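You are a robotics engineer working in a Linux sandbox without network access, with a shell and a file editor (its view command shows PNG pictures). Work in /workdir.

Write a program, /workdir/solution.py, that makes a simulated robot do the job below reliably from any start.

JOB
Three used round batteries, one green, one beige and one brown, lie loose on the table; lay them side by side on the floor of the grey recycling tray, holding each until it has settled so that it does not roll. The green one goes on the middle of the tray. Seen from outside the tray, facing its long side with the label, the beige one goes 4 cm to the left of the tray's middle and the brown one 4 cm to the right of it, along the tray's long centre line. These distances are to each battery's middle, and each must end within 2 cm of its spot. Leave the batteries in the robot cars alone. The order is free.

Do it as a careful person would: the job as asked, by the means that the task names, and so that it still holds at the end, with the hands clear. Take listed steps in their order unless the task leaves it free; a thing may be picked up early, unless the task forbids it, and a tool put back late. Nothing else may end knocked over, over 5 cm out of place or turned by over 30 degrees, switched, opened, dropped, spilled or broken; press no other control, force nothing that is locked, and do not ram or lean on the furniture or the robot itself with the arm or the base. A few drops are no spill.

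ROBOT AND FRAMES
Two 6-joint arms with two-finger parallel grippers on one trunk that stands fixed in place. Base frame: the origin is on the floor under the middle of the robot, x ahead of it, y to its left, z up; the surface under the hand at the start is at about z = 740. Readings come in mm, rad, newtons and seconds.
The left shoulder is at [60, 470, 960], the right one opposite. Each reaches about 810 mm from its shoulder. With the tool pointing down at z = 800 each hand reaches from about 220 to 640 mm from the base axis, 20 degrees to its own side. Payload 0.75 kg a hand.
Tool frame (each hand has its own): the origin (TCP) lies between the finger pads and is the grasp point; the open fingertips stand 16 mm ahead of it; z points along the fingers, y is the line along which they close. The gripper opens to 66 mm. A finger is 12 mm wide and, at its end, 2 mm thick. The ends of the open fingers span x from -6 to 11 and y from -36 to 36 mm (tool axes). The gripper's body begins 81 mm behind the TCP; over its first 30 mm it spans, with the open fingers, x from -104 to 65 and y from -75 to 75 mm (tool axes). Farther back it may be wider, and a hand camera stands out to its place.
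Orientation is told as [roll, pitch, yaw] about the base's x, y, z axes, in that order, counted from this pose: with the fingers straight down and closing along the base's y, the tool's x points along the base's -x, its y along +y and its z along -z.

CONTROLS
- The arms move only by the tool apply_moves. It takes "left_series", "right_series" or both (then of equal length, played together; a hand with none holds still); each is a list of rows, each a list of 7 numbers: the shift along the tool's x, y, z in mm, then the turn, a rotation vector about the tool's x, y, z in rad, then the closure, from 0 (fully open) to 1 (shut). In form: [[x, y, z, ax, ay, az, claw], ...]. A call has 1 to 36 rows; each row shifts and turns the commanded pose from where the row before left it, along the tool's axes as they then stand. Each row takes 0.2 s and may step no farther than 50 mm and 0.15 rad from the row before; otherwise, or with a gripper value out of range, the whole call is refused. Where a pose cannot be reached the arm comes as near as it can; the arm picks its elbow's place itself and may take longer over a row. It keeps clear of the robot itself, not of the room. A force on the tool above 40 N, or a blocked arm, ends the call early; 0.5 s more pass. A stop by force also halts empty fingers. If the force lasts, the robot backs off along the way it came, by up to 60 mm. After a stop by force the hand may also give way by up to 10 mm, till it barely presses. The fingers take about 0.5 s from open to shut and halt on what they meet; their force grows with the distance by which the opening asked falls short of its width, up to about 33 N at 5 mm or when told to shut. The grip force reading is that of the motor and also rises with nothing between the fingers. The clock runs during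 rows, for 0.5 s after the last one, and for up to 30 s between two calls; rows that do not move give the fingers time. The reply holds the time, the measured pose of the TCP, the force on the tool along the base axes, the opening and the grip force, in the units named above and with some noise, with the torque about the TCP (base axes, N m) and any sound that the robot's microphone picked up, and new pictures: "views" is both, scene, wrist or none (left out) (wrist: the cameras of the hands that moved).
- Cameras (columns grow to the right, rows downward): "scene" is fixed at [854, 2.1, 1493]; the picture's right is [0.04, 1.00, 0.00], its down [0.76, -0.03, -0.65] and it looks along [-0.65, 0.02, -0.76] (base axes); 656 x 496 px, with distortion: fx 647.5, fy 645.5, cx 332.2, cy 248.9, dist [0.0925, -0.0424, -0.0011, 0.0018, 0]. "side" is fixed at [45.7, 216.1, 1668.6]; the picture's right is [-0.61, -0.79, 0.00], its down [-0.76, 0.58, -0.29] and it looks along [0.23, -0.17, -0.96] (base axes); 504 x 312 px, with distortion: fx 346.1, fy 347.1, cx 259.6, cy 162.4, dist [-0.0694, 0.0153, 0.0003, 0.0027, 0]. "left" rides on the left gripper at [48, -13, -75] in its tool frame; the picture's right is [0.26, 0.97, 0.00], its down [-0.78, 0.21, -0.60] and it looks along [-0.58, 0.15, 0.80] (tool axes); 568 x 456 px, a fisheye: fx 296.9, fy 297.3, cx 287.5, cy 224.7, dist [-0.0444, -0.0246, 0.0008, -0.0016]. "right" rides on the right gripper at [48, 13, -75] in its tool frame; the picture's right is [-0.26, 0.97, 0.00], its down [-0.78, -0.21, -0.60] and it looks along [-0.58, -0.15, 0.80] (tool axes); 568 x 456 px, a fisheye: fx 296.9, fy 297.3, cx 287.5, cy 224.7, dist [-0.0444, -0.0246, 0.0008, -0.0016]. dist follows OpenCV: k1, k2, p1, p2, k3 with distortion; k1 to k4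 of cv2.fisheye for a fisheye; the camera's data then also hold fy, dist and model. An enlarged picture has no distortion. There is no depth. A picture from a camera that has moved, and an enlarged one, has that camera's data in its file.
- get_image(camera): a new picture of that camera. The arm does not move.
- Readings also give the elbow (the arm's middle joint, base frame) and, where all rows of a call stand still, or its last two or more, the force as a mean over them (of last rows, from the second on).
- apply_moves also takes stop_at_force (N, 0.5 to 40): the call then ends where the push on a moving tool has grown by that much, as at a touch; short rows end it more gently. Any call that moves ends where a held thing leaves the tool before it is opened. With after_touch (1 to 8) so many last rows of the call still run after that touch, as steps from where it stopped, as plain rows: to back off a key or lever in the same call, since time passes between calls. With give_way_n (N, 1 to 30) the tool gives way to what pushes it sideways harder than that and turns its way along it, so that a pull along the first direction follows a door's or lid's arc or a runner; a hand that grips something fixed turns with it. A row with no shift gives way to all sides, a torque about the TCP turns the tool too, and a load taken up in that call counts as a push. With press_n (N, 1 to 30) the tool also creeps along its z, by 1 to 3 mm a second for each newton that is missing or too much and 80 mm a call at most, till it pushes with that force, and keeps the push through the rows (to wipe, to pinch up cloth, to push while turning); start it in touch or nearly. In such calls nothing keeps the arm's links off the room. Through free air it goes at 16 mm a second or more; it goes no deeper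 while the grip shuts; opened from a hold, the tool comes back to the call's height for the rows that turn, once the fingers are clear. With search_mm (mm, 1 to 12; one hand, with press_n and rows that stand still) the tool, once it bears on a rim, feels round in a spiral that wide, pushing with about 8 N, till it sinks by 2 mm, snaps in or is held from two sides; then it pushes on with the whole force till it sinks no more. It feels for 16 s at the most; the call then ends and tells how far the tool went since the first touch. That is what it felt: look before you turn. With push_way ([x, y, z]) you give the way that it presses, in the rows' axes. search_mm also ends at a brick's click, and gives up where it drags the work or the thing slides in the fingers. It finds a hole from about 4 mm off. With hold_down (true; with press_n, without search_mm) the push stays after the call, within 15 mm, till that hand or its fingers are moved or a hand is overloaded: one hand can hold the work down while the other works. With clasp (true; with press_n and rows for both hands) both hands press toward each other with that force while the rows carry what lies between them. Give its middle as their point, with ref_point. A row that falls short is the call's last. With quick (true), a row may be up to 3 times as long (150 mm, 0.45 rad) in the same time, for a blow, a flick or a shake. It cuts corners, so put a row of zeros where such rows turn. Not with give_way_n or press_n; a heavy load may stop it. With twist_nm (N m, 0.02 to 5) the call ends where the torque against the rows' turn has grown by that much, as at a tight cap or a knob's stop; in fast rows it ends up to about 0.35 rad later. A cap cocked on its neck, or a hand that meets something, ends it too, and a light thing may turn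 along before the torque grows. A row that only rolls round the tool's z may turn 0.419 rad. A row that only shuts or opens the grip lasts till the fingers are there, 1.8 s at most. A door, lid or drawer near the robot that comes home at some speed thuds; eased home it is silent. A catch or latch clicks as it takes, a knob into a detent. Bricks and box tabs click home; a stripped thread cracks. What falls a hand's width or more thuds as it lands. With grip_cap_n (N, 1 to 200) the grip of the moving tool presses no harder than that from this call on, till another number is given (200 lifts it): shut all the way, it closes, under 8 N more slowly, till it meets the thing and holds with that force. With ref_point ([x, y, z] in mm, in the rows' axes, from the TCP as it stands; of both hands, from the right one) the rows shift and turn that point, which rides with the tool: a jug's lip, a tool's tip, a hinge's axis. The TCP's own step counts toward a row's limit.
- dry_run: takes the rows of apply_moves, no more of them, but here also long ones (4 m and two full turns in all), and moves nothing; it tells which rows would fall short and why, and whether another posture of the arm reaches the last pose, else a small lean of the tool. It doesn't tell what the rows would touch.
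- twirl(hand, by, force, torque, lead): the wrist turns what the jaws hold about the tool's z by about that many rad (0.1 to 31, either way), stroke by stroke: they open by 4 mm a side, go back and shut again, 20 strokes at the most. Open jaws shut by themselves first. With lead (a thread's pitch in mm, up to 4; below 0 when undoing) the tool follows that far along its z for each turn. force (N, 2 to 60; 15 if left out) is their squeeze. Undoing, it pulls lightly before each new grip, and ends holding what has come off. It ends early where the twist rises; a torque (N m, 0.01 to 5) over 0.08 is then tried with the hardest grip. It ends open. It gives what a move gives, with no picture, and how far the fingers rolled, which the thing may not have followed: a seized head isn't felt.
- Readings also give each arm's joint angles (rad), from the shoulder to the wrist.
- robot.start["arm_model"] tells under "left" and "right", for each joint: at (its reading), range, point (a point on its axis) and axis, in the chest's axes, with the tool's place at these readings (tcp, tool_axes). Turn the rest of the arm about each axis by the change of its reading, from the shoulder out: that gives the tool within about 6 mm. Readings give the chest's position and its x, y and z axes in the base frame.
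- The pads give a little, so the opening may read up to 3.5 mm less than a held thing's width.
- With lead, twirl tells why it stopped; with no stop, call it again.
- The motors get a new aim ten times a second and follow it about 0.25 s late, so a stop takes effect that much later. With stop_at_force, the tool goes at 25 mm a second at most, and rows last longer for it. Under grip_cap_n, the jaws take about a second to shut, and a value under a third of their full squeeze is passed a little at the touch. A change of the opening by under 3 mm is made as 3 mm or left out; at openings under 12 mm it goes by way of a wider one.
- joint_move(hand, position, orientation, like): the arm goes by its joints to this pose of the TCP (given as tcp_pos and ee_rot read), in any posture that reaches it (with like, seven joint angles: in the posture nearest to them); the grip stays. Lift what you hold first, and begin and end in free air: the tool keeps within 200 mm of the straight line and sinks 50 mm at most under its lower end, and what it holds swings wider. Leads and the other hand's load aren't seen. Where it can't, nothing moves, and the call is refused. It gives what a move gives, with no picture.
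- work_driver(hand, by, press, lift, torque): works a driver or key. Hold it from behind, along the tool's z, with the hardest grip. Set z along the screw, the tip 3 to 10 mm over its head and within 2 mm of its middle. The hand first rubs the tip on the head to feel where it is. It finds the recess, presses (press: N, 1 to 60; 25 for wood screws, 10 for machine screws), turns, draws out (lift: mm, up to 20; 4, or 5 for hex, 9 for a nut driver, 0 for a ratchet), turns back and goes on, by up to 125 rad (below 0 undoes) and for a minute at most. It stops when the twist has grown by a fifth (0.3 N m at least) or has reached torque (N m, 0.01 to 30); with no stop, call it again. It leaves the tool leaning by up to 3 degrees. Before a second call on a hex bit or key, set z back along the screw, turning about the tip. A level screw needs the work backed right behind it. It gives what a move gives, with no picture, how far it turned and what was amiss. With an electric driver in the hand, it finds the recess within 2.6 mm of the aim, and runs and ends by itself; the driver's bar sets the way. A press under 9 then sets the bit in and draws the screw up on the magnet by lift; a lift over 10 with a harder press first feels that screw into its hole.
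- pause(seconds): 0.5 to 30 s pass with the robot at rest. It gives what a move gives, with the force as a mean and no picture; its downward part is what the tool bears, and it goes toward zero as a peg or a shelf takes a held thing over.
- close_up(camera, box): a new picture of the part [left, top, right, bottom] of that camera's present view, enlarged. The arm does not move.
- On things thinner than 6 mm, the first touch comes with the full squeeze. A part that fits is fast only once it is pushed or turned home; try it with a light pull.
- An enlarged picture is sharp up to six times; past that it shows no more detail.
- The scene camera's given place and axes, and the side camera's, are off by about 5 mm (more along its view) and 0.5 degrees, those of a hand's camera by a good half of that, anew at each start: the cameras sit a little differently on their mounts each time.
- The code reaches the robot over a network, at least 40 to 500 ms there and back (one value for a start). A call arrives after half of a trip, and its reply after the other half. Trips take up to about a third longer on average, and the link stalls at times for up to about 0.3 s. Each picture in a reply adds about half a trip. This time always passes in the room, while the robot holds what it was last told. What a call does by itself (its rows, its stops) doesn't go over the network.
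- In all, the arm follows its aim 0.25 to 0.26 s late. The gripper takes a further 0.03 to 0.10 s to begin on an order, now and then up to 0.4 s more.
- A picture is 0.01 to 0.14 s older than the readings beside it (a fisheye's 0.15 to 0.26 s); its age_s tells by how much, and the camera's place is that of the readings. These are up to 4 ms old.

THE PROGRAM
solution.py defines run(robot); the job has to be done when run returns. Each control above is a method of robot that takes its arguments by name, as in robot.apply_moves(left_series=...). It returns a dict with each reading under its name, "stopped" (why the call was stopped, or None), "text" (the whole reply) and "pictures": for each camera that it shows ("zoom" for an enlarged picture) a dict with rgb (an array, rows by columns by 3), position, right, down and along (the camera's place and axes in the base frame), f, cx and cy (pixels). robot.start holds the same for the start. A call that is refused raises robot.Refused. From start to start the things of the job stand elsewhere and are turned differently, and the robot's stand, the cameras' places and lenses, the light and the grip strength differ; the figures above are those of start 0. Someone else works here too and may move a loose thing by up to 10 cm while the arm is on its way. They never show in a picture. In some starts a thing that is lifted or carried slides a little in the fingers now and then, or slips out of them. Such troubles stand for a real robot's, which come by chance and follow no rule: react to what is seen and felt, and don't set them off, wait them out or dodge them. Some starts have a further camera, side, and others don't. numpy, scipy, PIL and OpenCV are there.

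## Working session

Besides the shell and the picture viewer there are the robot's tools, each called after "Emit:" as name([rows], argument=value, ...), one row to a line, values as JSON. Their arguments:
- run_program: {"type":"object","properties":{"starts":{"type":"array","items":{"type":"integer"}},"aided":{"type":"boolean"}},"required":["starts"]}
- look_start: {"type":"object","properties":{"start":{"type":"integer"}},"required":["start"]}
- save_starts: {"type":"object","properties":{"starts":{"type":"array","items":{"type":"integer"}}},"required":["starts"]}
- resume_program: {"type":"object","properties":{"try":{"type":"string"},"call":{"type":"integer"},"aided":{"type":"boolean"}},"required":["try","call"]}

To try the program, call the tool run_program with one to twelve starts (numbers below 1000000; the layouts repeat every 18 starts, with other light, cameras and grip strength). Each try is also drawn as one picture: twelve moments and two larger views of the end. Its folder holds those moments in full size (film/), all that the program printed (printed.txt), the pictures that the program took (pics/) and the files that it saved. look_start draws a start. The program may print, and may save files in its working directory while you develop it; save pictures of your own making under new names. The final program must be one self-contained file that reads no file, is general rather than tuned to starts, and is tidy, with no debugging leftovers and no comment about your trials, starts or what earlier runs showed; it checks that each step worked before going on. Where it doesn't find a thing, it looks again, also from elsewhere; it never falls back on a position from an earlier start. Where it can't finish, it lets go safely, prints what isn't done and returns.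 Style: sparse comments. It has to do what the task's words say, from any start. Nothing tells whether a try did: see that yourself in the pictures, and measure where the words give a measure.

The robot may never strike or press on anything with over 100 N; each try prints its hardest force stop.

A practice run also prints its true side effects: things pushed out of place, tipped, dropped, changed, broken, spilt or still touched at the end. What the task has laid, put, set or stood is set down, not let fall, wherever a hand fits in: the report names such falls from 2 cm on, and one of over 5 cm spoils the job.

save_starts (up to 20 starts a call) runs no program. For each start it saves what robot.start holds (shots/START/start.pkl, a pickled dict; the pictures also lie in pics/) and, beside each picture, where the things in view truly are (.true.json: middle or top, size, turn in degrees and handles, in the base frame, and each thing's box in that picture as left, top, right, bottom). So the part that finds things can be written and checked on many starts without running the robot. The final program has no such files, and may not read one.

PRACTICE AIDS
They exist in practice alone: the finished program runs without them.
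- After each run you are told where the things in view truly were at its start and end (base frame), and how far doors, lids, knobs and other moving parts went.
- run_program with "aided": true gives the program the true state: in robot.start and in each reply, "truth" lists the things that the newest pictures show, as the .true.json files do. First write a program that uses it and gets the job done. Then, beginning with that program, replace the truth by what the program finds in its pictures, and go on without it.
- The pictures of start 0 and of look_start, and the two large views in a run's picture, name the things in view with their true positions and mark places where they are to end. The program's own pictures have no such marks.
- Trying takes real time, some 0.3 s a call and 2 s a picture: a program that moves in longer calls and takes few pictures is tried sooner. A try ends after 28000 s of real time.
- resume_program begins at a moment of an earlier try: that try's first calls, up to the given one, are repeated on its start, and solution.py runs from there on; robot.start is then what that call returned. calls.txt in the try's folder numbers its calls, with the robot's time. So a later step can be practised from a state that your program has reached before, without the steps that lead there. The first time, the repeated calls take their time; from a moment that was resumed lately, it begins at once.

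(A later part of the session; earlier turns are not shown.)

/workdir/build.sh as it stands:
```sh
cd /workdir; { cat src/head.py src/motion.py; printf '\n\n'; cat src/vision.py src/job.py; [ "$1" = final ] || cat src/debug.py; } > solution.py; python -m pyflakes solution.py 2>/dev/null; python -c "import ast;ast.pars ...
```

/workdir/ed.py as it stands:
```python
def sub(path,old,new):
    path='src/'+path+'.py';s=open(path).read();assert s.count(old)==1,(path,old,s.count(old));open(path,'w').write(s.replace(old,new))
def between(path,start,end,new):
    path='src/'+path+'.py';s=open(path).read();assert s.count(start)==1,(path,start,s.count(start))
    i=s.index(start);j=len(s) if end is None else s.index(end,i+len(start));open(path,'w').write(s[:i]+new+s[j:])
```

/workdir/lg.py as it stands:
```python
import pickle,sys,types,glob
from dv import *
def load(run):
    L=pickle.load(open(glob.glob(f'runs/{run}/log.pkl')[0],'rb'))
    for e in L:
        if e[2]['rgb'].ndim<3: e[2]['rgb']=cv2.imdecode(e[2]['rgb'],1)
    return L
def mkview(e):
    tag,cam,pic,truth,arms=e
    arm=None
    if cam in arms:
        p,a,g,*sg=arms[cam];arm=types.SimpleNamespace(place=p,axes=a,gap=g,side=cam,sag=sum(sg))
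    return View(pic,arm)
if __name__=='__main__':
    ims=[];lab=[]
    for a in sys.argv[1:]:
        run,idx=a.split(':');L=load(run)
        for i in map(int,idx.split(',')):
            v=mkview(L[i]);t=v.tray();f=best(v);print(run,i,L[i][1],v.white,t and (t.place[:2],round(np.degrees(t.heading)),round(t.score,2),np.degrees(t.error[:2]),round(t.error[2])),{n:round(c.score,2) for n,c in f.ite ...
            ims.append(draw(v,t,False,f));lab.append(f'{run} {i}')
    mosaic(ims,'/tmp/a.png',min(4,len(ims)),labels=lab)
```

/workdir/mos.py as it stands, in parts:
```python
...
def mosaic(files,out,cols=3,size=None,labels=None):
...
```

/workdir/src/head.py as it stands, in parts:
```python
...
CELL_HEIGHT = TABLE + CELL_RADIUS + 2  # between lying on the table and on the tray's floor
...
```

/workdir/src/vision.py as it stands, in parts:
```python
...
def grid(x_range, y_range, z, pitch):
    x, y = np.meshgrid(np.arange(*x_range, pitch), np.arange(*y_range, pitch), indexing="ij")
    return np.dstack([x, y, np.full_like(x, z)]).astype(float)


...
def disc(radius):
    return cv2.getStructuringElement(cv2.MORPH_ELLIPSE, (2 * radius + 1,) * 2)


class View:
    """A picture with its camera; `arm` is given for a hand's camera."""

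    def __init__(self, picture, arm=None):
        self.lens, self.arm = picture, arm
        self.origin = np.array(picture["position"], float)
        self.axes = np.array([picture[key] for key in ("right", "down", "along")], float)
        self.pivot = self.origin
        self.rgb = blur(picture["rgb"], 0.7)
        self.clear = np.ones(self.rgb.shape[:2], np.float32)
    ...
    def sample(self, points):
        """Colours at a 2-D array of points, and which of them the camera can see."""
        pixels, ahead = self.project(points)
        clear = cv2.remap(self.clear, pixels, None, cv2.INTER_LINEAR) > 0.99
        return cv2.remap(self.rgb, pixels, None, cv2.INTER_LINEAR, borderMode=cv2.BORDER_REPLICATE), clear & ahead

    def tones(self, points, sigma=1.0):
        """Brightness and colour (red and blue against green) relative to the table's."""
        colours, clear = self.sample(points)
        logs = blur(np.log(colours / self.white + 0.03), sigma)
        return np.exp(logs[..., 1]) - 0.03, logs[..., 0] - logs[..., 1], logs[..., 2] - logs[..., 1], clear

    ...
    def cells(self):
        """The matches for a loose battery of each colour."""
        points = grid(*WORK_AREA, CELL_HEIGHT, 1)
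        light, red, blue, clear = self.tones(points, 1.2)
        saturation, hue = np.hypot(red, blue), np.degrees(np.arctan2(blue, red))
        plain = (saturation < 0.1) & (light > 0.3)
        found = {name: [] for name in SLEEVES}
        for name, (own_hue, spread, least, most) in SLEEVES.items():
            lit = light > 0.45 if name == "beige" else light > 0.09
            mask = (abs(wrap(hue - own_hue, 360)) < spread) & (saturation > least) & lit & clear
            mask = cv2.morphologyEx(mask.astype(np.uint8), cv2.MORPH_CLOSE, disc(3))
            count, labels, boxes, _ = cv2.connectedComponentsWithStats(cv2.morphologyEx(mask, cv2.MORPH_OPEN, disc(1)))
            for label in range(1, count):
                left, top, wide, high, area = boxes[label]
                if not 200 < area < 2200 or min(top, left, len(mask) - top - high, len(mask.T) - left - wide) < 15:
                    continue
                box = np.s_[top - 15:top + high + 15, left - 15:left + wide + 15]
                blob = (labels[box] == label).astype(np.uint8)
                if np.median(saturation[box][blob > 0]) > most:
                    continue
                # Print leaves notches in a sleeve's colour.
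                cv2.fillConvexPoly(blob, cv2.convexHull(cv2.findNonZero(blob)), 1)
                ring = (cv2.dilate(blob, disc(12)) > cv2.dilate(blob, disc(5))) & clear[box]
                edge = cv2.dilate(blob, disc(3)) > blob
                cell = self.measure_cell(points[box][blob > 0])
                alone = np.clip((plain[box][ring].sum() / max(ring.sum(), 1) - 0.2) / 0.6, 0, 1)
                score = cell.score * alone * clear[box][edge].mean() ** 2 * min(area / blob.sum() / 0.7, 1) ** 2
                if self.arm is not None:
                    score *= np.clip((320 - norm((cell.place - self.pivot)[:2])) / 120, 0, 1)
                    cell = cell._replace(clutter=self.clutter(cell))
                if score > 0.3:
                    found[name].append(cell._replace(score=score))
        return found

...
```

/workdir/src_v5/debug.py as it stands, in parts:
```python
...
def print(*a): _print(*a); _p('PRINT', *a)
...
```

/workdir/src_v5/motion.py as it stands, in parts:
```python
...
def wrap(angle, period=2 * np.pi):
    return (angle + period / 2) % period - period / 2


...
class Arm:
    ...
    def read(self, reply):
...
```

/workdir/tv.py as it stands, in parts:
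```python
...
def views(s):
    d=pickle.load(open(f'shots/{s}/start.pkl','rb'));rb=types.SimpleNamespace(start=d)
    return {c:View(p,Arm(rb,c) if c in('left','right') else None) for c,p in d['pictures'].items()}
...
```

```bash
cd /workdir; awk -F'[][]' '$2>=110' runs/029_start261/debug.txt | cut -c1-230 | grep -v eased | grep -n -v "touch" | head -70
```

```text
1:[118] survey {'tray': '[354.3 138.4] 108d s0.82', 'green': '[ 442.6 -106.8] 90d s0.88', 'brown': '[ 364.9 -154.6] 88d s0.86', 'beige': '[361.1 102.7] -161d s0.89'} {'beige'}
2:[118] PLAN ('brown', 'right', 4.8, 0, array([ 0., -0.]), 88, array([ 0., -0.]), 90, '[294. -24.] 90d s1.00', 0.0, array([0., 0.]), 34, 0.0)
3:[126]   #14 at [ 365.5 -154.1  823.8] err [ 0.7  0.5 -0.2] gap 66 sag 0.0 {'brown': '[ 363.  -161.4] 90d s0.95 off[ 7.3 -2.5]'} {'beige'}
4:[126]   #15 at [ 365.5 -154.1  823.8] err [ 0.7  0.5 -0.2] gap 66 sag 0.0 {'brown': '[ 363.  -161.7] 90d s0.96 off[ 7.6 -2.5]'} {'beige'}
5:[131]   #16 at [ 362.8 -162.3  778. ] err [-0.2 -0.6 -1. ] gap 34 sag 0.0 {} {'beige'}
6:[131]   #17 at [ 362.8 -162.3  778. ] err [-0.2 -0.6 -1. ] gap 34 sag 0.0 {} {'beige'}
7:[137]   #18 at [ 363.2 -161.4  823.4] err [ 0.2  0.3 -0.6] gap 66 sag 0.0 {} {'beige'}
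8:[137]   #19 at [ 363.2 -161.4  823.4] err [ 0.2  0.3 -0.6] gap 66 sag 0.0 {} {'beige'}
9:[141]   #20 at [ 363.1 -161.6  872.9] err [ 0.1  0.1 -1.1] gap 66 sag 0.0 {} {'beige'}
10:[141]   #21 at [ 363.1 -161.6  872.9] err [ 0.1  0.1 -1.1] gap 66 sag 0.0 {} {'beige'}
11:[141] FORGET brown [ 363.  -161.7] 90d s0.96
12:[141] PRINT Setback: the brown battery is not where it was seen
13:[146] survey {'tray': '[354.3 138.4] 108d s0.82', 'green': '[ 442.6 -106.8] 90d s0.88', 'beige': '[361.1 102.7] -161d s0.89', 'brown': '[ 464.3 -155.8] 175d s0.86'} {'beige'}
14:[146] PLAN ('green', 'right', 4.9, 0, array([ 0., -0.]), 90, array([ 0., -0.]), 90, '[318. -24.] 90d s1.00', 0.0, array([0., 0.]), 34, 0.0)
15:[155]   #24 at [ 442.4 -107.4  822.8] err [-0.2 -0.6 -1.2] gap 66 sag 0.0 {'green': '[ 440.6 -112.9] 89d s0.93 off[ 5.5 -1.6]'} {'beige'}
16:[155]   #25 at [ 442.4 -107.4  822.8] err [-0.2 -0.6 -1.2] gap 66 sag 0.0 {'green': '[ 440.7 -112.9] 89d s0.93 off[ 5.5 -1.6]'} {'beige'}
17:[160]   #26 at [ 440.4 -114.1  776. ] err [-0.3 -1.2 -3. ] gap 27 sag 0.0 {'green': '[ 440.5 -110.8] 90d s0.88 off[-3.3  0.1]'} {'beige'}
18:[160]   #27 at [ 440.4 -114.1  776. ] err [-0.3 -1.2 -3. ] gap 27 sag 0.0 {'green': '[ 440.6 -110.8] 89d s0.90 off[-3.3  0.2]'} {'beige'}
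19:[160]   GRIP 0.0 [0. 0.] 27 1.5 room 4.6
21:[184]   #28 at [ 441.8 -109.4  748.5] err [0. 0. 0.] gap 27 sag -0.7 {'green': '[ 440.7 -109.7] 90d s0.33 off[ 0.3 -1.1]'} {'beige'}
22:[187]   shut [ 441.4 -109.9  748.9] gap 13.0
24:[229]   #29 at [318.5 -25.7 836.2] err [ 0.5 -1.5 -2.1] gap 66 sag -0.7 {'green': '[317.5 -27.9] 90d s0.91 off[ 2.2 -1. ]'} {'beige'}
25:[229]   #30 at [318.5 -25.7 836.2] err [ 0.5 -1.5 -2.1] gap 66 sag -0.7 {'green': '[317.5 -28. ] 90d s0.91 off[ 2.3 -1. ]'} {'beige'}
26:[235] survey {'tray': '[354.3 138.4] 108d s0.82', 'beige': '[361.1 102.7] -161d s0.89', 'brown': '[ 464.3 -155.8] 175d s0.86', 'green': '[317.5 -28. ] 90d s0.91'} {'beige'}
27:[235] PLAN ('green', 'left', 0.3, -3, array([-3., -0.]), -90, array([ 0.9, -2.9]), 18, None, 0.0, array([0., 0.]), 34, 0.0)
28:[244]   #33 at [317.8 -24.6 821.9] err [ 0.3  1.  -2. ] gap 66 sag 0.0 {'green': '[315.1 -23.9] 93d s0.90 off[-0.9 -2.7]'} {'beige'}
29:[244]   #34 at [317.8 -24.6 821.9] err [ 0.3  1.  -2. ] gap 66 sag 0.0 {'green': '[315.1 -23.8] 93d s0.90 off[-1.  -2.7]'} {'beige'}
30:[248]   #35 at [314.3 -22.2 775.5] err [-0.7  1.6 -3.5] gap 34 sag 0.0 {'green': '[313.9 -23.2] 94d s0.89 off[ 1.  -0.5]'} {'beige'}
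31:[248]   #36 at [314.3 -22.2 775.5] err [-0.7  1.6 -3.5] gap 34 sag 0.0 {'green': '[313.8 -23. ] 94d s0.87 off[ 0.8 -0.6]'} {'beige'}
32:[248]   GRIP 0.0 [0. 0.] 34 0.0 room 49.1
34:[273]   #37 at [313.2 -20.7 746.8] err [0. 0. 0.] gap 34 sag -2.5 {'green': '[313.1 -23.9] 94d s0.71 off[ 3.2 -0.3]'} {'beige'}
35:[275]   shut [313.9 -21.8 747.3] gap 13.0
36:[284]   #38 tray [356.3 133.4] 107d s0.74 [-2.8  0.9  1. ]
38:[317]   #39 tray [358.8 135.5] 108d s0.81 [-1.4 -0.7  2.7]
39:[317]   #39 at [351.8 132.8 832.9] err [ 0.6  1.  -3.5] gap 66 sag -2.5 {'green': '[365.5 133.2] -162d s0.78 off[13.2 -3.7]', 'beige': '[366.  100.2] -161d s0.96 off[  2.7 -35.5]'} {'beige', 'green'}
40:[317]   #40 tray [358.7 136.2] 108d s0.81 [-1.1 -0.7  3.1]
41:[317]   #40 at [351.8 132.8 832.9] err [ 0.6  1.  -3.5] gap 66 sag -2.5 {'green': '[365.5 133.7] -162d s0.79 off[13.3 -3.4]', 'beige': '[365.7 100.5] -161d s0.96 off[  2.6 -35. ]'} {'beige', 'green'}
42:[328] survey {'tray': '[358.7 136.2] 108d s0.81', 'beige': '[365.7 100.5] -161d s0.96', 'brown': '[ 464.3 -155.8] 175d s0.86', 'green': '[365.5 133.7] -162d s0.79'} {'beige', 'green'}
43:[328] PLAN ('brown', 'right', 5.2, 0, array([ 0., -0.]), -5, array([ 0., -0.]), 90, '[318. -24.] 90d s1.00', 0.0, array([0., 0.]), 34, 0.0)
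44:[336]   #43 at [ 463.6 -156.2  820.7] err [-0.7 -0.4 -3.3] gap 66 sag 0.0 {} {'beige', 'green'}
45:[336]   #44 at [ 463.6 -156.2  820.7] err [-0.7 -0.4 -3.3] gap 66 sag 0.0 {} {'beige', 'green'}
46:[340]   #45 at [ 463.2 -156.2  872.2] err [-1.1 -0.4 -1.8] gap 66 sag 0.0 {} {'beige', 'green'}
47:[340]   #46 at [ 463.2 -156.2  872.2] err [-1.1 -0.4 -1.8] gap 66 sag 0.0 {} {'beige', 'green'}
48:[340] FORGET brown [ 464.3 -155.8] 175d s0.86
49:[340] PRINT Setback: the brown battery is not where it was seen
50:[346] survey {'tray': '[358.7 136.2] 108d s0.81', 'beige': '[365.7 100.5] -161d s0.96', 'green': '[365.5 133.7] -162d s0.79'} {'beige', 'green'}
51:[346] SEARCH
52:[414] survey {'tray': '[358.7 136.2] 108d s0.81', 'beige': '[365.7 100.5] -161d s0.96', 'green': '[365.5 133.7] -162d s0.79', 'brown': '[ 464.1 -155.8] 176d s0.88'} {'beige', 'green'}
53:[414] PLAN ('brown', 'right', 5.2, 0, array([ 0., -0.]), -4, array([ 0., -0.]), 90, '[318. -24.] 90d s1.00', 0.0, array([0., 0.]), 34, 0.0)
54:[422]   #75 at [ 463.1 -158.3  823. ] err [-1.  -2.5 -1. ] gap 66 sag 0.0 {} {'beige', 'green'}
55:[422]   #76 at [ 463.1 -158.3  823. ] err [-1.  -2.5 -1. ] gap 66 sag 0.0 {} {'beige', 'green'}
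56:[426]   #77 at [ 464.  -156.6  874.2] err [-0.1 -0.8  0.2] gap 66 sag 0.0 {} {'beige', 'green'}
57:[426]   #78 at [ 464.  -156.6  874.2] err [-0.1 -0.8  0.2] gap 66 sag 0.0 {} {'beige', 'green'}
58:[426] FORGET brown [ 464.1 -155.8] 176d s0.88
59:[426] PRINT Setback: the brown battery is not where it was seen
60:[432] survey {'tray': '[358.7 136.2] 108d s0.81', 'beige': '[365.7 100.5] -161d s0.96', 'green': '[365.5 133.7] -162d s0.79'} {'beige', 'green'}
61:[432] SEARCH
62:[500] survey {'tray': '[358.7 136.2] 108d s0.81', 'beige': '[365.7 100.5] -161d s0.96', 'green': '[365.5 133.7] -162d s0.79', 'brown': '[ 464.3 -155.8] 175d s0.86'} {'beige', 'green'}
63:[500] PLAN ('brown', 'right', 5.2, 0, array([ 0., -0.]), -5, array([ 0., -0.]), 90, '[318. -24.] 90d s1.00', 0.0, array([0., 0.]), 34, 0.0)
64:[508]   #107 at [ 465.6 -156.   822.2] err [ 1.4 -0.2 -1.8] gap 66 sag 0.0 {} {'beige', 'green'}
65:[508]   #108 at [ 465.6 -156.   822.2] err [ 1.4 -0.2 -1.8] gap 66 sag 0.0 {} {'beige', 'green'}
66:[512]   #109 at [ 465.2 -156.8  873.9] err [ 0.9 -1.  -0.1] gap 66 sag 0.0 {} {'beige', 'green'}
67:[512]   #110 at [ 465.2 -156.8  873.9] err [ 0.9 -1.  -0.1] gap 66 sag 0.0 {} {'beige', 'green'}
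68:[512] FORGET brown [ 464.3 -155.8] 175d s0.86
69:[512] PRINT Setback: the brown battery is not where it was seen
70:[518] survey {'tray': '[358.7 136.2] 108d s0.81', 'beige': '[365.7 100.5] -161d s0.96', 'green': '[365.5 133.7] -162d s0.79'} {'beige', 'green'}
71:[518] PLAN None
72:[518] PRINT The green battery lies on its spot.
73:[518] PRINT Not done: the brown battery.
74:[518] PRINT The beige battery lies on its spot.
```

```bash
cd /workdir; export OMP_NUM_THREADS=1 OPENBLAS_NUM_THREADS=1; python lg.py 029_start261:16,18,24,41,43,45,75,77
```

```text
029_start261 16 right [173.5 163.9 147.7] None {'beige': np.float64(0.32)}
029_start261 18 right [176.  166.3 150. ] (array([354.3, 148.2]), -76, np.float64(0.78), array([ 3.1, -1.1]), 1) {'beige': np.float64(0.53)}
029_start261 24 right [159.3 150.4 135.6] (array([352. , 145.5]), -76, np.float64(0.83), array([ 3.1, -1. ]), 2) {'green': np.float64(0.93)}
029_start261 41 scene [196.7 182.2 161.5] (array([350.6, 134.7]), -75, np.float64(0.86), array([0., 0.]), 0) {'green': np.float64(0.72), 'brown': np.float64(0.86), 'beige': np.float64(0.76)}
029_start261 43 right [176.7 166.9 150.6] None {}
029_start261 45 right [192.2 181.6 164. ] None {}
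029_start261 75 right [165.3 156.1 140.7] None {}
029_start261 77 right [176.3 166.6 150.3] None {}
```

View /tmp/a.png

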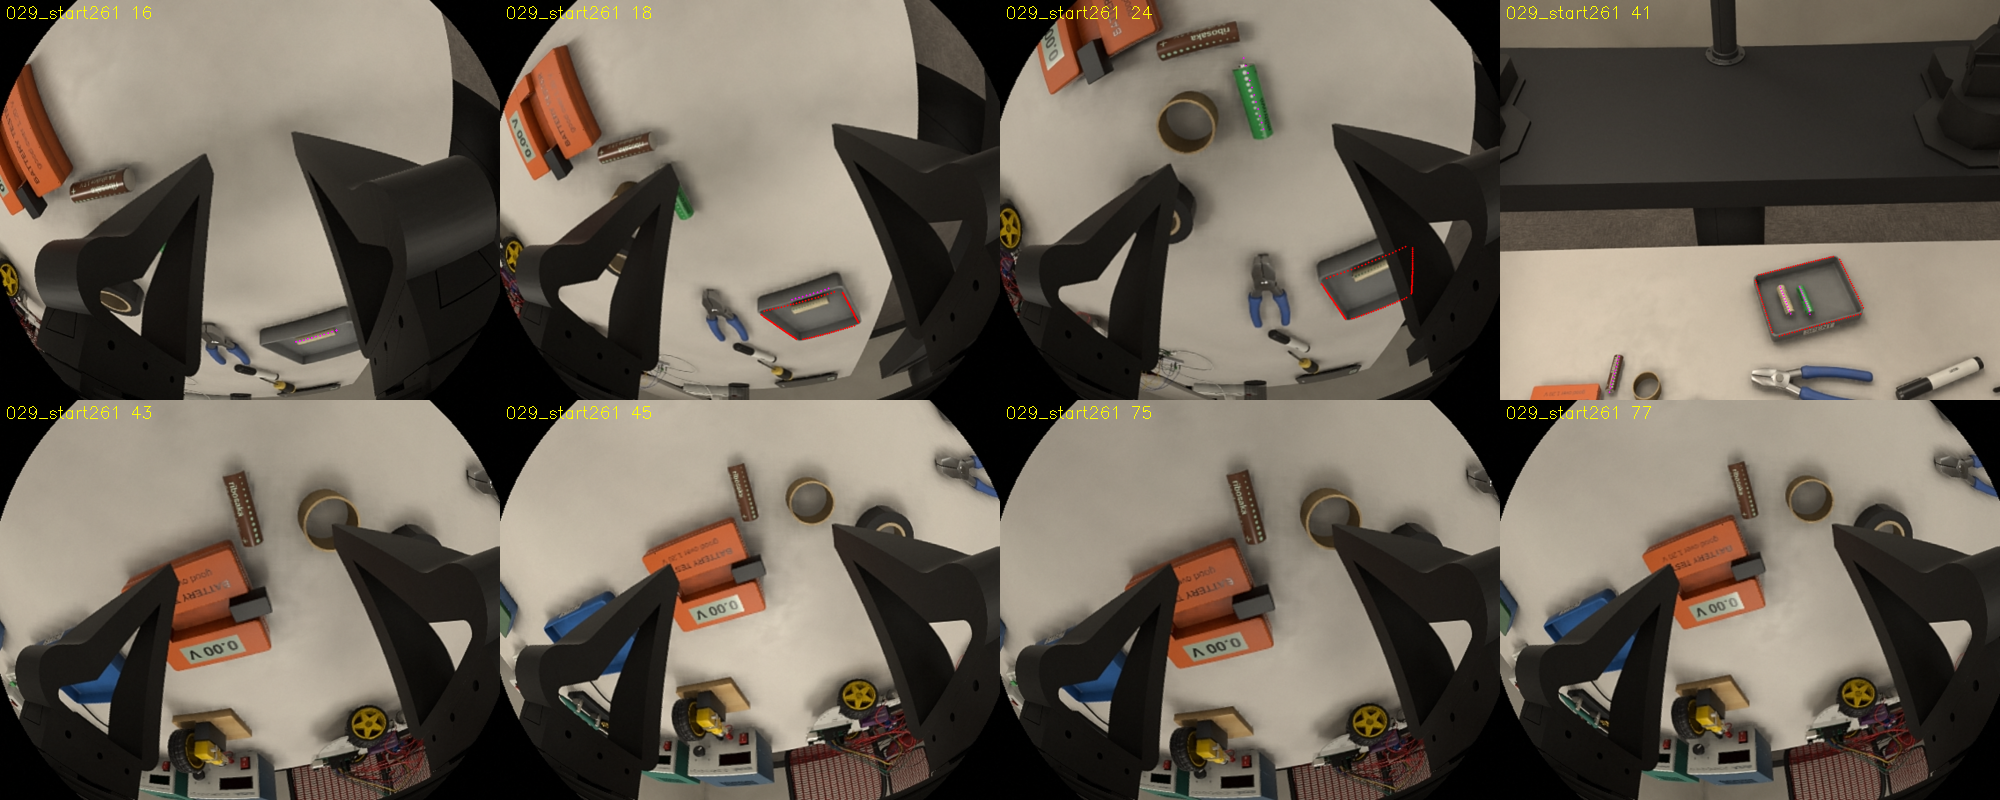

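```bash
cd /workdir; cat > t33.py <<'EOF'
from lg import *
ims=[];lab=[]
for a in sys.argv[1:]:
    run,i,x,y=a.split(':');L=load(run);v=mkview(L[int(i)]);x=int(x);y=int(y)
    P=grid((x-60,x+60),(y-60,y+60),CELL_HEIGHT,1)
    light,red,blue,clear=v.tones(P,1.2);sat,hue=np.hypot(red,blue),np.degrees(np.arctan2(blue,red))
    m=(abs(wrap(hue+36,360))<19)&(sat>0.1)&(light>0.09)&clear
    R=lambda im:cv2.resize(np.ascontiguousarray(im),(400,400),interpolation=cv2.INTER_NEAREST)
    ims+=[R(v.sample(P)[0].astype(np.uint8)[...,::-1]),R(np.dstack([m*255,cv2.morphologyEx(m.astype(np.uint8),cv2.MORPH_CLOSE,disc(3))*255,m*255]).astype(np.uint8)),R(cv2.applyColorMap(np.clip(sat*200,0,255).astype(np.uint8),cv2.COLORMAP_JET)),R(cv2.applyColorMap(np.clip(light*np.exp(red)*200,0,255).astype(np.uint8),cv2.COLORMAP_JET))]
    lab+=[a,'mask','sat 0..1.27','redlight 0..1.27']
mosaic(ims,'/tmp/a.png',4,labels=lab)
EOF
export OMP_NUM_THREADS=1 OPENBLAS_NUM_THREADS=1; python t33.py 029_start261:43:470:-165 029_start261:45:470:-165 029_start261:41:470:-165
```

```text
(no output)
```

View /tmp/a.png

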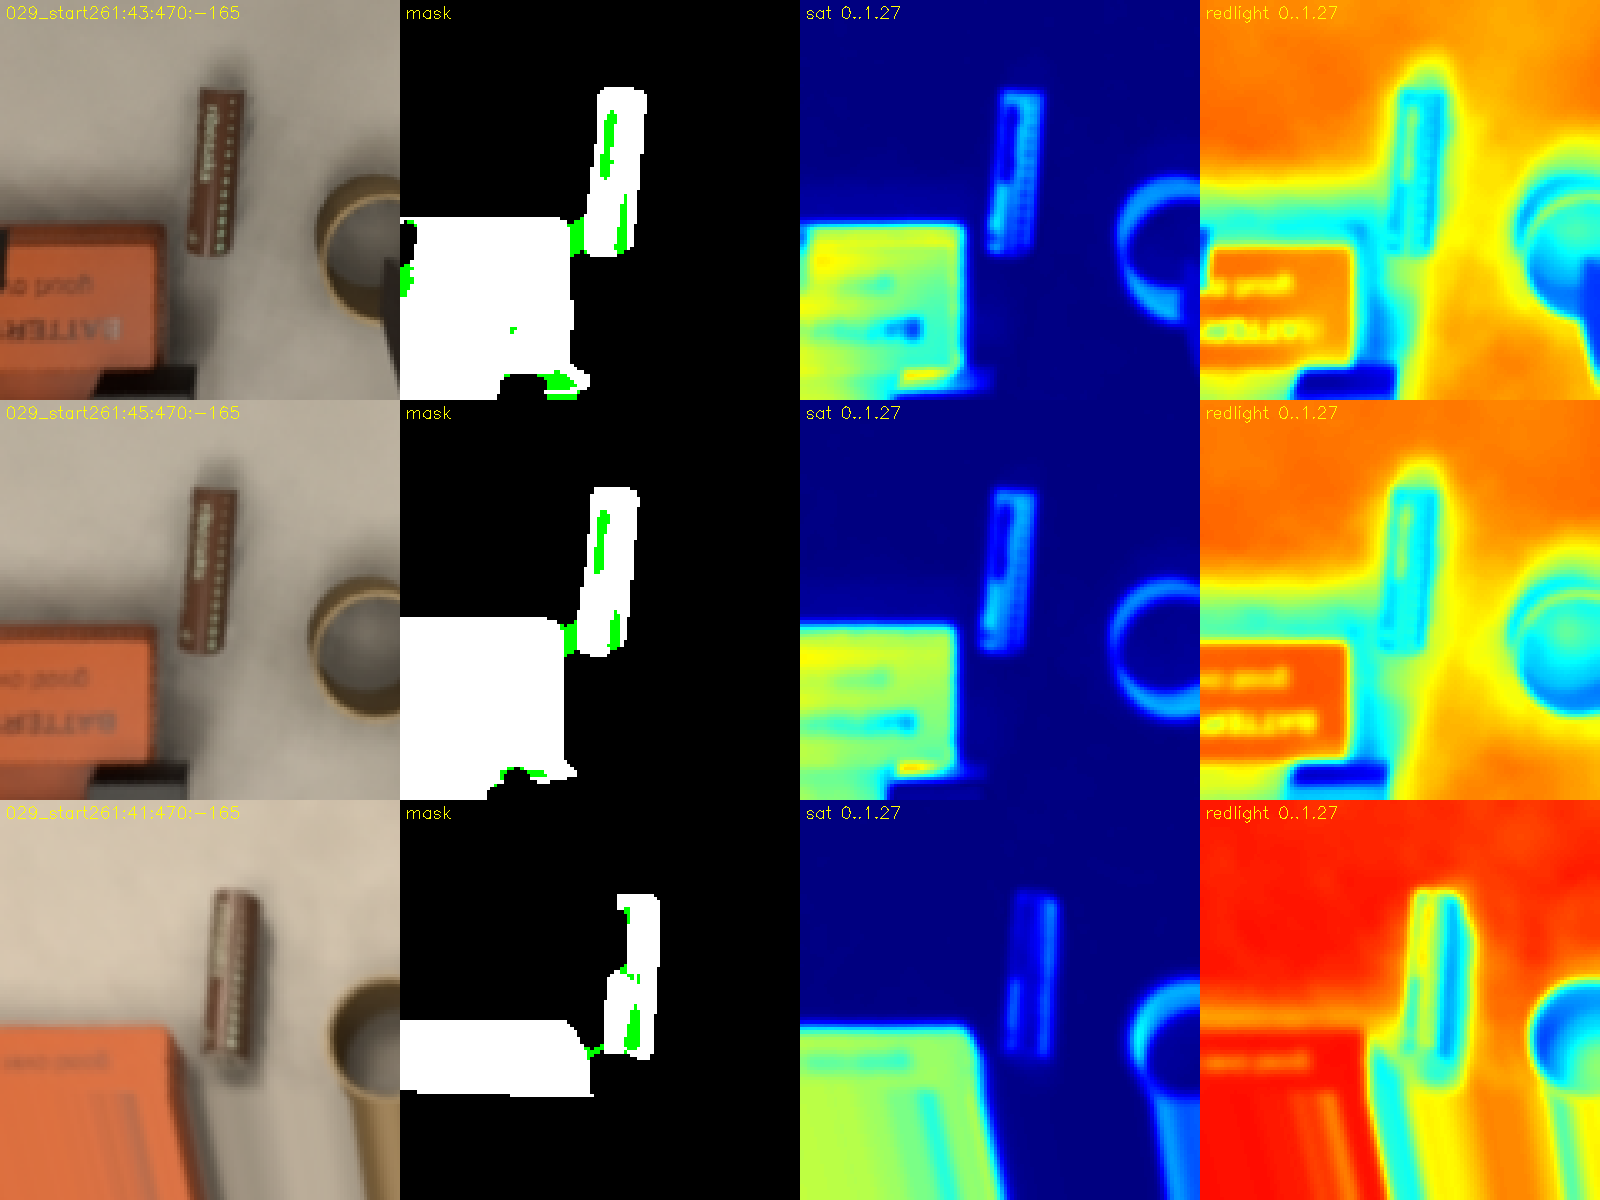

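```bash
cd /workdir; cat > /tmp/e3.py <<'EOF'
from ed import *
sub('vision','''class View:
''','''def patches(mask):
    """The patches of a mask that have about a battery's area, each as a window and the patch within it."""
    mask = cv2.morphologyEx(mask.astype(np.uint8), cv2.MORPH_CLOSE, disc(3))
    _, labels, boxes, _ = cv2.connectedComponentsWithStats(cv2.morphologyEx(mask, cv2.MORPH_OPEN, disc(1)))
    for label, (left, top, wide, high, area) in enumerate(boxes):
        if 200 < area < 2200 and min(top, left, len(mask) - top - high, len(mask.T) - left - wide) >= 15:
            box = np.s_[top - 15:top + high + 15, left - 15:left + wide + 15]
            yield box, (labels[box] == label).astype(np.uint8)


class View:
''')
between('vision','            mask = cv2.morphologyEx(mask.astype(np.uint8), cv2.MORPH_CLOSE, disc(3))\n            count','                # Print leaves','''            # A battery's patch may run into that of a bigger and more vivid thing of like hue.
            vivid = cv2.morphologyEx((mask & (saturation > 0.65 * most)).astype(np.uint8), cv2.MORPH_CLOSE, disc(3))
            bulk = cv2.dilate(cv2.morphologyEx(vivid, cv2.MORPH_OPEN, disc(6)), disc(3)) > 0
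            for box, blob in itertools.chain(patches(mask), patches(mask & ~bulk)):
                area = blob.sum()
                if np.median(saturation[box][blob > 0]) > most:
                    continue
''')
EOF
PYTHONPATH=. python /tmp/e3.py; sh build.sh; cat > t34.py <<'EOF'
import glob,sys,pickle
from lg import *
from multiprocessing import Pool
old={};exec(open('src_v5/head.py').read()+open('src_v5/motion.py').read()+open('src_v5/vision.py').read(),old)
def cmp(tag,v):
    v0=old['View'](v.lens,v.arm);out=[]
    for n in v.cells:
        for c in v.cells[n]:
            near=[o for o in v0.cells[n] if norm(o.place-c.place)<15]
            if not near or (c.score>max(o.score for o in near)+1e-6): out.append((tag,n,c.place[:2].round().tolist(),round(np.degrees(c.heading)),round(float(c.score),2),[(round(float(o.score),2),round(float(norm(o.place-c.place)),1)) for o in near]))
    return out
def f(run):
    out=[]
    if run.isdigit():
        for c,v in views(int(run)).items(): out+=cmp(f'{run}:{c}',v)
        return out
    L=load(run);last=None
    for i,e in enumerate(L):
        key=(e[1],e[4][e[1]][0].round().tolist() if e[1] in e[4] else i//25)
        if key==last: continue
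        last=key;out+=cmp(f'{run}:{i}',mkview(e))
    return out
if __name__=='__main__':
    runs=sorted(r.split('/')[1] for p in sys.argv[1:] for r in glob.glob(p))
    for R in Pool(2).imap(f,runs):
        for r in R: print(*r,flush=True)
EOF
export OMP_NUM_THREADS=1 OPENBLAS_NUM_THREADS=1; time python t34.py 'runs/029_start261/log.pkl' 'runs/029_start243/log.pkl' 'shots/*/start.pkl'
```

```text
029_start243:1 brown [576.0, -224.0] 89 0.46 []
029_start243:27 brown [577.0, -223.0] 90 0.55 []
029_start243:32 brown [538.0, -171.0] 168 0.44 []
029_start243:65 brown [577.0, -223.0] 89 0.5 []
029_start261:16 brown [460.0, -162.0] 175 0.91 []
029_start261:18 brown [460.0, -163.0] 174 0.93 []
029_start261:20 brown [461.0, -166.0] 173 0.93 []
029_start261:23 brown [459.0, -154.0] 167 0.72 []
029_start261:24 brown [462.0, -163.0] 173 0.87 []
029_start261:26 brown [462.0, -160.0] 173 0.86 []
029_start261:28 brown [463.0, -161.0] 171 0.5 []
029_start261:32 brown [459.0, -154.0] 166 0.61 []
029_start261:42 brown [459.0, -154.0] 167 0.61 []
029_start261:43 brown [461.0, -162.0] 172 0.72 []
029_start261:45 brown [461.0, -165.0] 170 0.64 []
029_start261:48 brown [459.0, -154.0] 167 0.63 []
029_start261:49 brown [478.0, -146.0] 172 0.35 []
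029_start261:51 brown [459.0, -154.0] 166 0.61 []
029_start261:52 brown [465.0, -168.0] 172 0.86 []
029_start261:54 brown [570.0, -214.0] 82 0.32 []
029_start261:57 brown [459.0, -154.0] 166 0.65 []
029_start261:58 brown [457.0, -167.0] 174 0.96 []
029_start261:60 brown [459.0, -154.0] 166 0.63 []
029_start261:63 brown [459.0, -154.0] 166 0.63 []
029_start261:64 brown [455.0, -172.0] 176 0.85 []
029_start261:65 brown [464.0, -156.0] 176 0.89 []
029_start261:66 brown [459.0, -154.0] 166 0.66 []
029_start261:69 brown [459.0, -154.0] 166 0.61 []
029_start261:72 brown [459.0, -154.0] 166 0.63 []
029_start261:74 brown [459.0, -154.0] 167 0.69 []
029_start261:75 brown [461.0, -161.0] 173 0.84 []
029_start261:77 brown [461.0, -165.0] 170 0.64 []
029_start261:80 brown [459.0, -155.0] 166 0.52 []
029_start261:81 brown [478.0, -147.0] 172 0.33 []
029_start261:83 brown [459.0, -154.0] 166 0.63 []
029_start261:84 brown [465.0, -170.0] 170 0.7 []
029_start261:86 brown [570.0, -214.0] 82 0.35 []
029_start261:89 brown [459.0, -154.0] 166 0.66 []
029_start261:90 brown [457.0, -167.0] 174 0.95 []
029_start261:92 brown [459.0, -154.0] 167 0.64 []
029_start261:95 brown [459.0, -154.0] 167 0.68 []
029_start261:96 brown [454.0, -172.0] 176 0.85 []
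029_start261:97 brown [464.0, -156.0] 176 0.89 []
029_start261:98 brown [459.0, -154.0] 167 0.69 []
029_start261:101 brown [458.0, -154.0] 167 0.73 []
029_start261:104 brown [459.0, -154.0] 166 0.62 []
029_start261:106 brown [459.0, -154.0] 167 0.7 []
029_start261:107 brown [461.0, -162.0] 173 0.85 []
029_start261:109 brown [461.0, -165.0] 169 0.5 []
029_start261:112 brown [459.0, -154.0] 166 0.61 []
12:right brown [544.0, -257.0] 79 0.42 []
14:right brown [571.0, -375.0] 91 0.39 []
15:side brown [566.0, -229.0] 90 0.46 []
2:scene brown [511.0, -338.0] 90 0.32 []
2:right brown [511.0, -302.0] 94 0.57 []
22:side brown [665.0, -263.0] 91 0.72 []
23:side brown [571.0, -269.0] 89 0.49 []
25:right brown [545.0, -244.0] 83 0.34 []
25:side brown [590.0, -264.0] 89 0.61 []
27:scene brown [589.0, -232.0] 91 0.31 []
28:right brown [497.0, -211.0] 86 0.59 []
30:right brown [523.0, -252.0] 79 0.35 []
35:side brown [567.0, -368.0] 89 0.48 []
43:right brown [537.0, -255.0] 79 0.33 []
46:scene brown [502.0, -223.0] 89 0.39 []
46:right brown [503.0, -212.0] 86 0.38 []
48:right brown [507.0, -243.0] 81 0.39 []
5:side brown [567.0, -267.0] 90 0.48 []
50:right brown [570.0, -372.0] 92 0.39 []
51:side brown [566.0, -223.0] 88 0.47 []
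56:right brown [512.0, -305.0] 94 0.55 []
57:side brown [664.0, -275.0] 90 0.48 []
59:right brown [591.0, -274.0] 94 0.36 []
61:right brown [542.0, -251.0] 84 0.32 []
68:right brown [562.0, -372.0] 92 0.43 []
76:side brown [675.0, -266.0] 89 0.49 []
77:side brown [571.0, -275.0] 89 0.46 []
real	0m57.636s
user	1m44.941s
sys	0m6.696s
```

```bash
cd /workdir; cat > t35.py <<'EOF'
from lg import *
ims=[];lab=[]
for a in sys.argv[1:]:
    run,i,x,y=a.split(':');x=int(x);y=int(y)
    v=views(int(run))[i] if run.isdigit() else mkview(load(run)[int(i)])
    P=grid((x-80,x+80),(y-80,y+80),CELL_HEIGHT,1)
    light,red,blue,clear=v.tones(P,1.2);sat,hue=np.hypot(red,blue),np.degrees(np.arctan2(blue,red))
    m=(abs(wrap(hue+36,360))<19)&(sat>0.1)&(light>0.09)&clear
    vivid = cv2.morphologyEx((m & (sat > 0.65 * .62)).astype(np.uint8), cv2.MORPH_CLOSE, disc(3))
    bulk = cv2.dilate(cv2.morphologyEx(vivid, cv2.MORPH_OPEN, disc(6)), disc(3)) > 0
    R=lambda im:cv2.resize(np.ascontiguousarray(im),(320,320),interpolation=cv2.INTER_NEAREST)
    ims+=[R(v.sample(P)[0].astype(np.uint8)[...,::-1]),R(np.dstack([m*255,bulk*255,vivid*255]).astype(np.uint8))]
    lab+=[a,'mask']
mosaic(ims,'/tmp/a.png',6,labels=lab)
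EOF
export OMP_NUM_THREADS=1 OPENBLAS_NUM_THREADS=1; python t35.py 22:side:665:-263 2:right:511:-302 25:side:590:-264 28:right:497:-211 029_start243:32:538:-171 029_start261:49:478:-146 46:scene:502:-223 029_start261:54:570:-214 029_start261:109:461:-165
```

```text
(no output)
```

View /tmp/a.png

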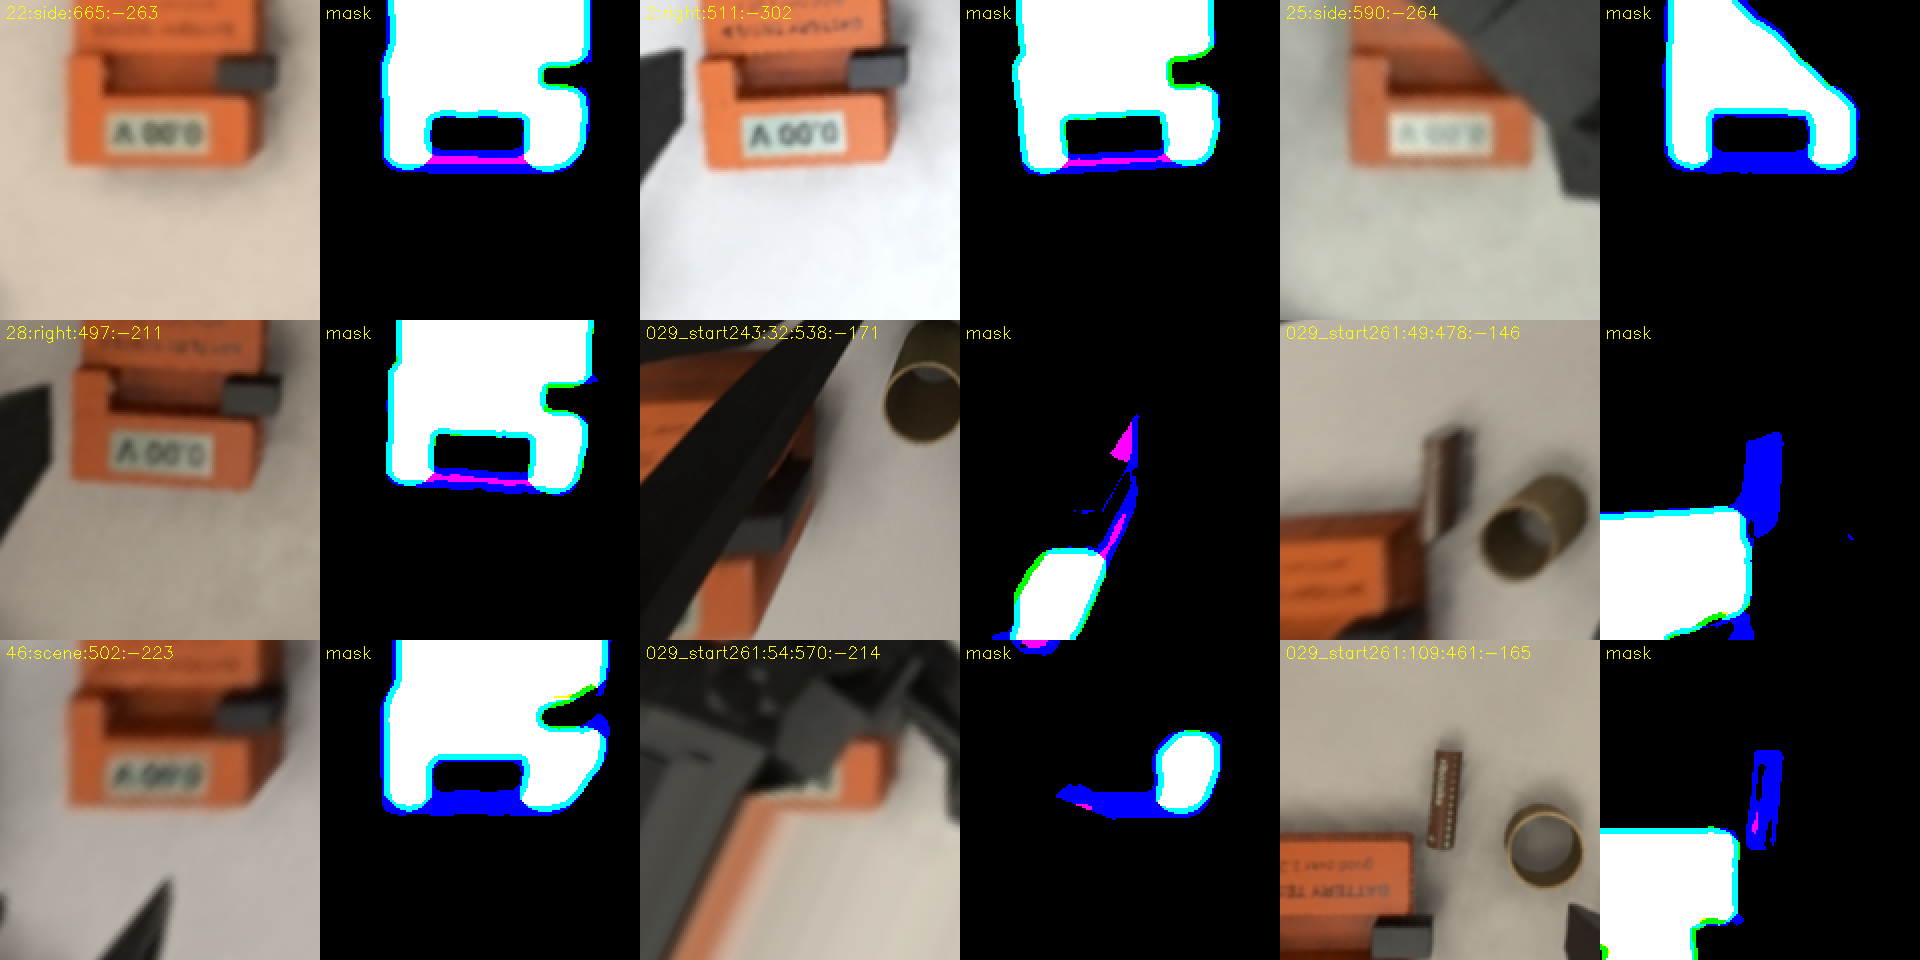

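```bash
cd /workdir; cat > /tmp/e4.py <<'EOF'
from ed import *
between('vision','def patches(mask):','class View:','''def hulls(mask):
    filled = np.zeros_like(mask)
    for outline in cv2.findContours(mask, cv2.RETR_EXTERNAL, cv2.CHAIN_APPROX_SIMPLE)[0]:
        cv2.fillConvexPoly(filled, cv2.convexHull(outline), 1)
    return filled


def thick(mask, radius):
    """A mask with its small gaps closed, where a disc of this radius fits in."""
    closed = cv2.morphologyEx(mask.astype(np.uint8), cv2.MORPH_CLOSE, disc(3))
    return cv2.morphologyEx(closed, cv2.MORPH_OPEN, disc(radius))


def patches(mask):
    """The patches of a mask that have about a battery's area, each as a window and the patch within it."""
    _, labels, boxes, _ = cv2.connectedComponentsWithStats(thick(mask, 1))
    for label, (left, top, wide, high, area) in enumerate(boxes):
        if 200 < area < 2200 and min(top, left, len(mask) - top - high, len(mask.T) - left - wide) >= 15:
            box = np.s_[top - 15:top + high + 15, left - 15:left + wide + 15]
            yield box, (labels[box] == label).astype(np.uint8)


''')
between('vision','            vivid = cv2','                ring =','''            bulk = cv2.dilate(hulls(thick(mask & (saturation > 0.65 * most), 6)), disc(3)) > 0
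            for box, patch in itertools.chain(patches(mask), patches(mask & ~bulk)):
                if np.median(saturation[box][patch > 0]) > most:
                    continue
                blob = hulls(patch)  # print leaves notches in a sleeve's colour
''')
sub('vision','min(area / blob.sum() / 0.7, 1)','min(patch.sum() / blob.sum() / 0.7, 1)')
EOF
PYTHONPATH=. python /tmp/e4.py; sh build.sh; export OMP_NUM_THREADS=1 OPENBLAS_NUM_THREADS=1; time python t34.py 'runs/02[6-9]_*/log.pkl' 'shots/*/start.pkl' > /tmp/o.txt; grep -c 029_start261 /tmp/o.txt; grep -v 029_start261 /tmp/o.txt | head -70; grep 029_start261 /tmp/o.txt | grep -v '\[4[56]'
```

```text
46
026_start202:1 brown [669.0, -255.0] 83 0.42 []
026_start202:13 brown [669.0, -246.0] 89 0.51 []
026_start202:25 brown [669.0, -246.0] 89 0.48 []
026_start202:35 brown [669.0, -246.0] 89 0.46 []
026_start202:44 brown [669.0, -245.0] 89 0.48 []
026_start202:56 brown [669.0, -246.0] 89 0.54 []
026_start205:1 brown [577.0, -293.0] 72 0.34 []
026_start205:13 brown [581.0, -235.0] 97 0.3 []
027_start212:20 brown [549.0, -319.0] 158 0.59 []
029_start240:42 brown [553.0, -113.0] 158 0.34 []
029_start243:32 brown [538.0, -171.0] 168 0.44 []
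43:right brown [537.0, -256.0] 78 0.33 []
46:right brown [503.0, -213.0] 84 0.34 []
48:right brown [507.0, -245.0] 79 0.31 []
54:side brown [673.0, -213.0] 78 0.34 []
029_start261:49 brown [478.0, -146.0] 172 0.34 []
029_start261:54 brown [570.0, -215.0] 82 0.31 []
029_start261:81 brown [478.0, -147.0] 173 0.33 []
029_start261:86 brown [570.0, -215.0] 82 0.34 []
real	4m5.845s
user	7m29.171s
sys	0m32.521s
```

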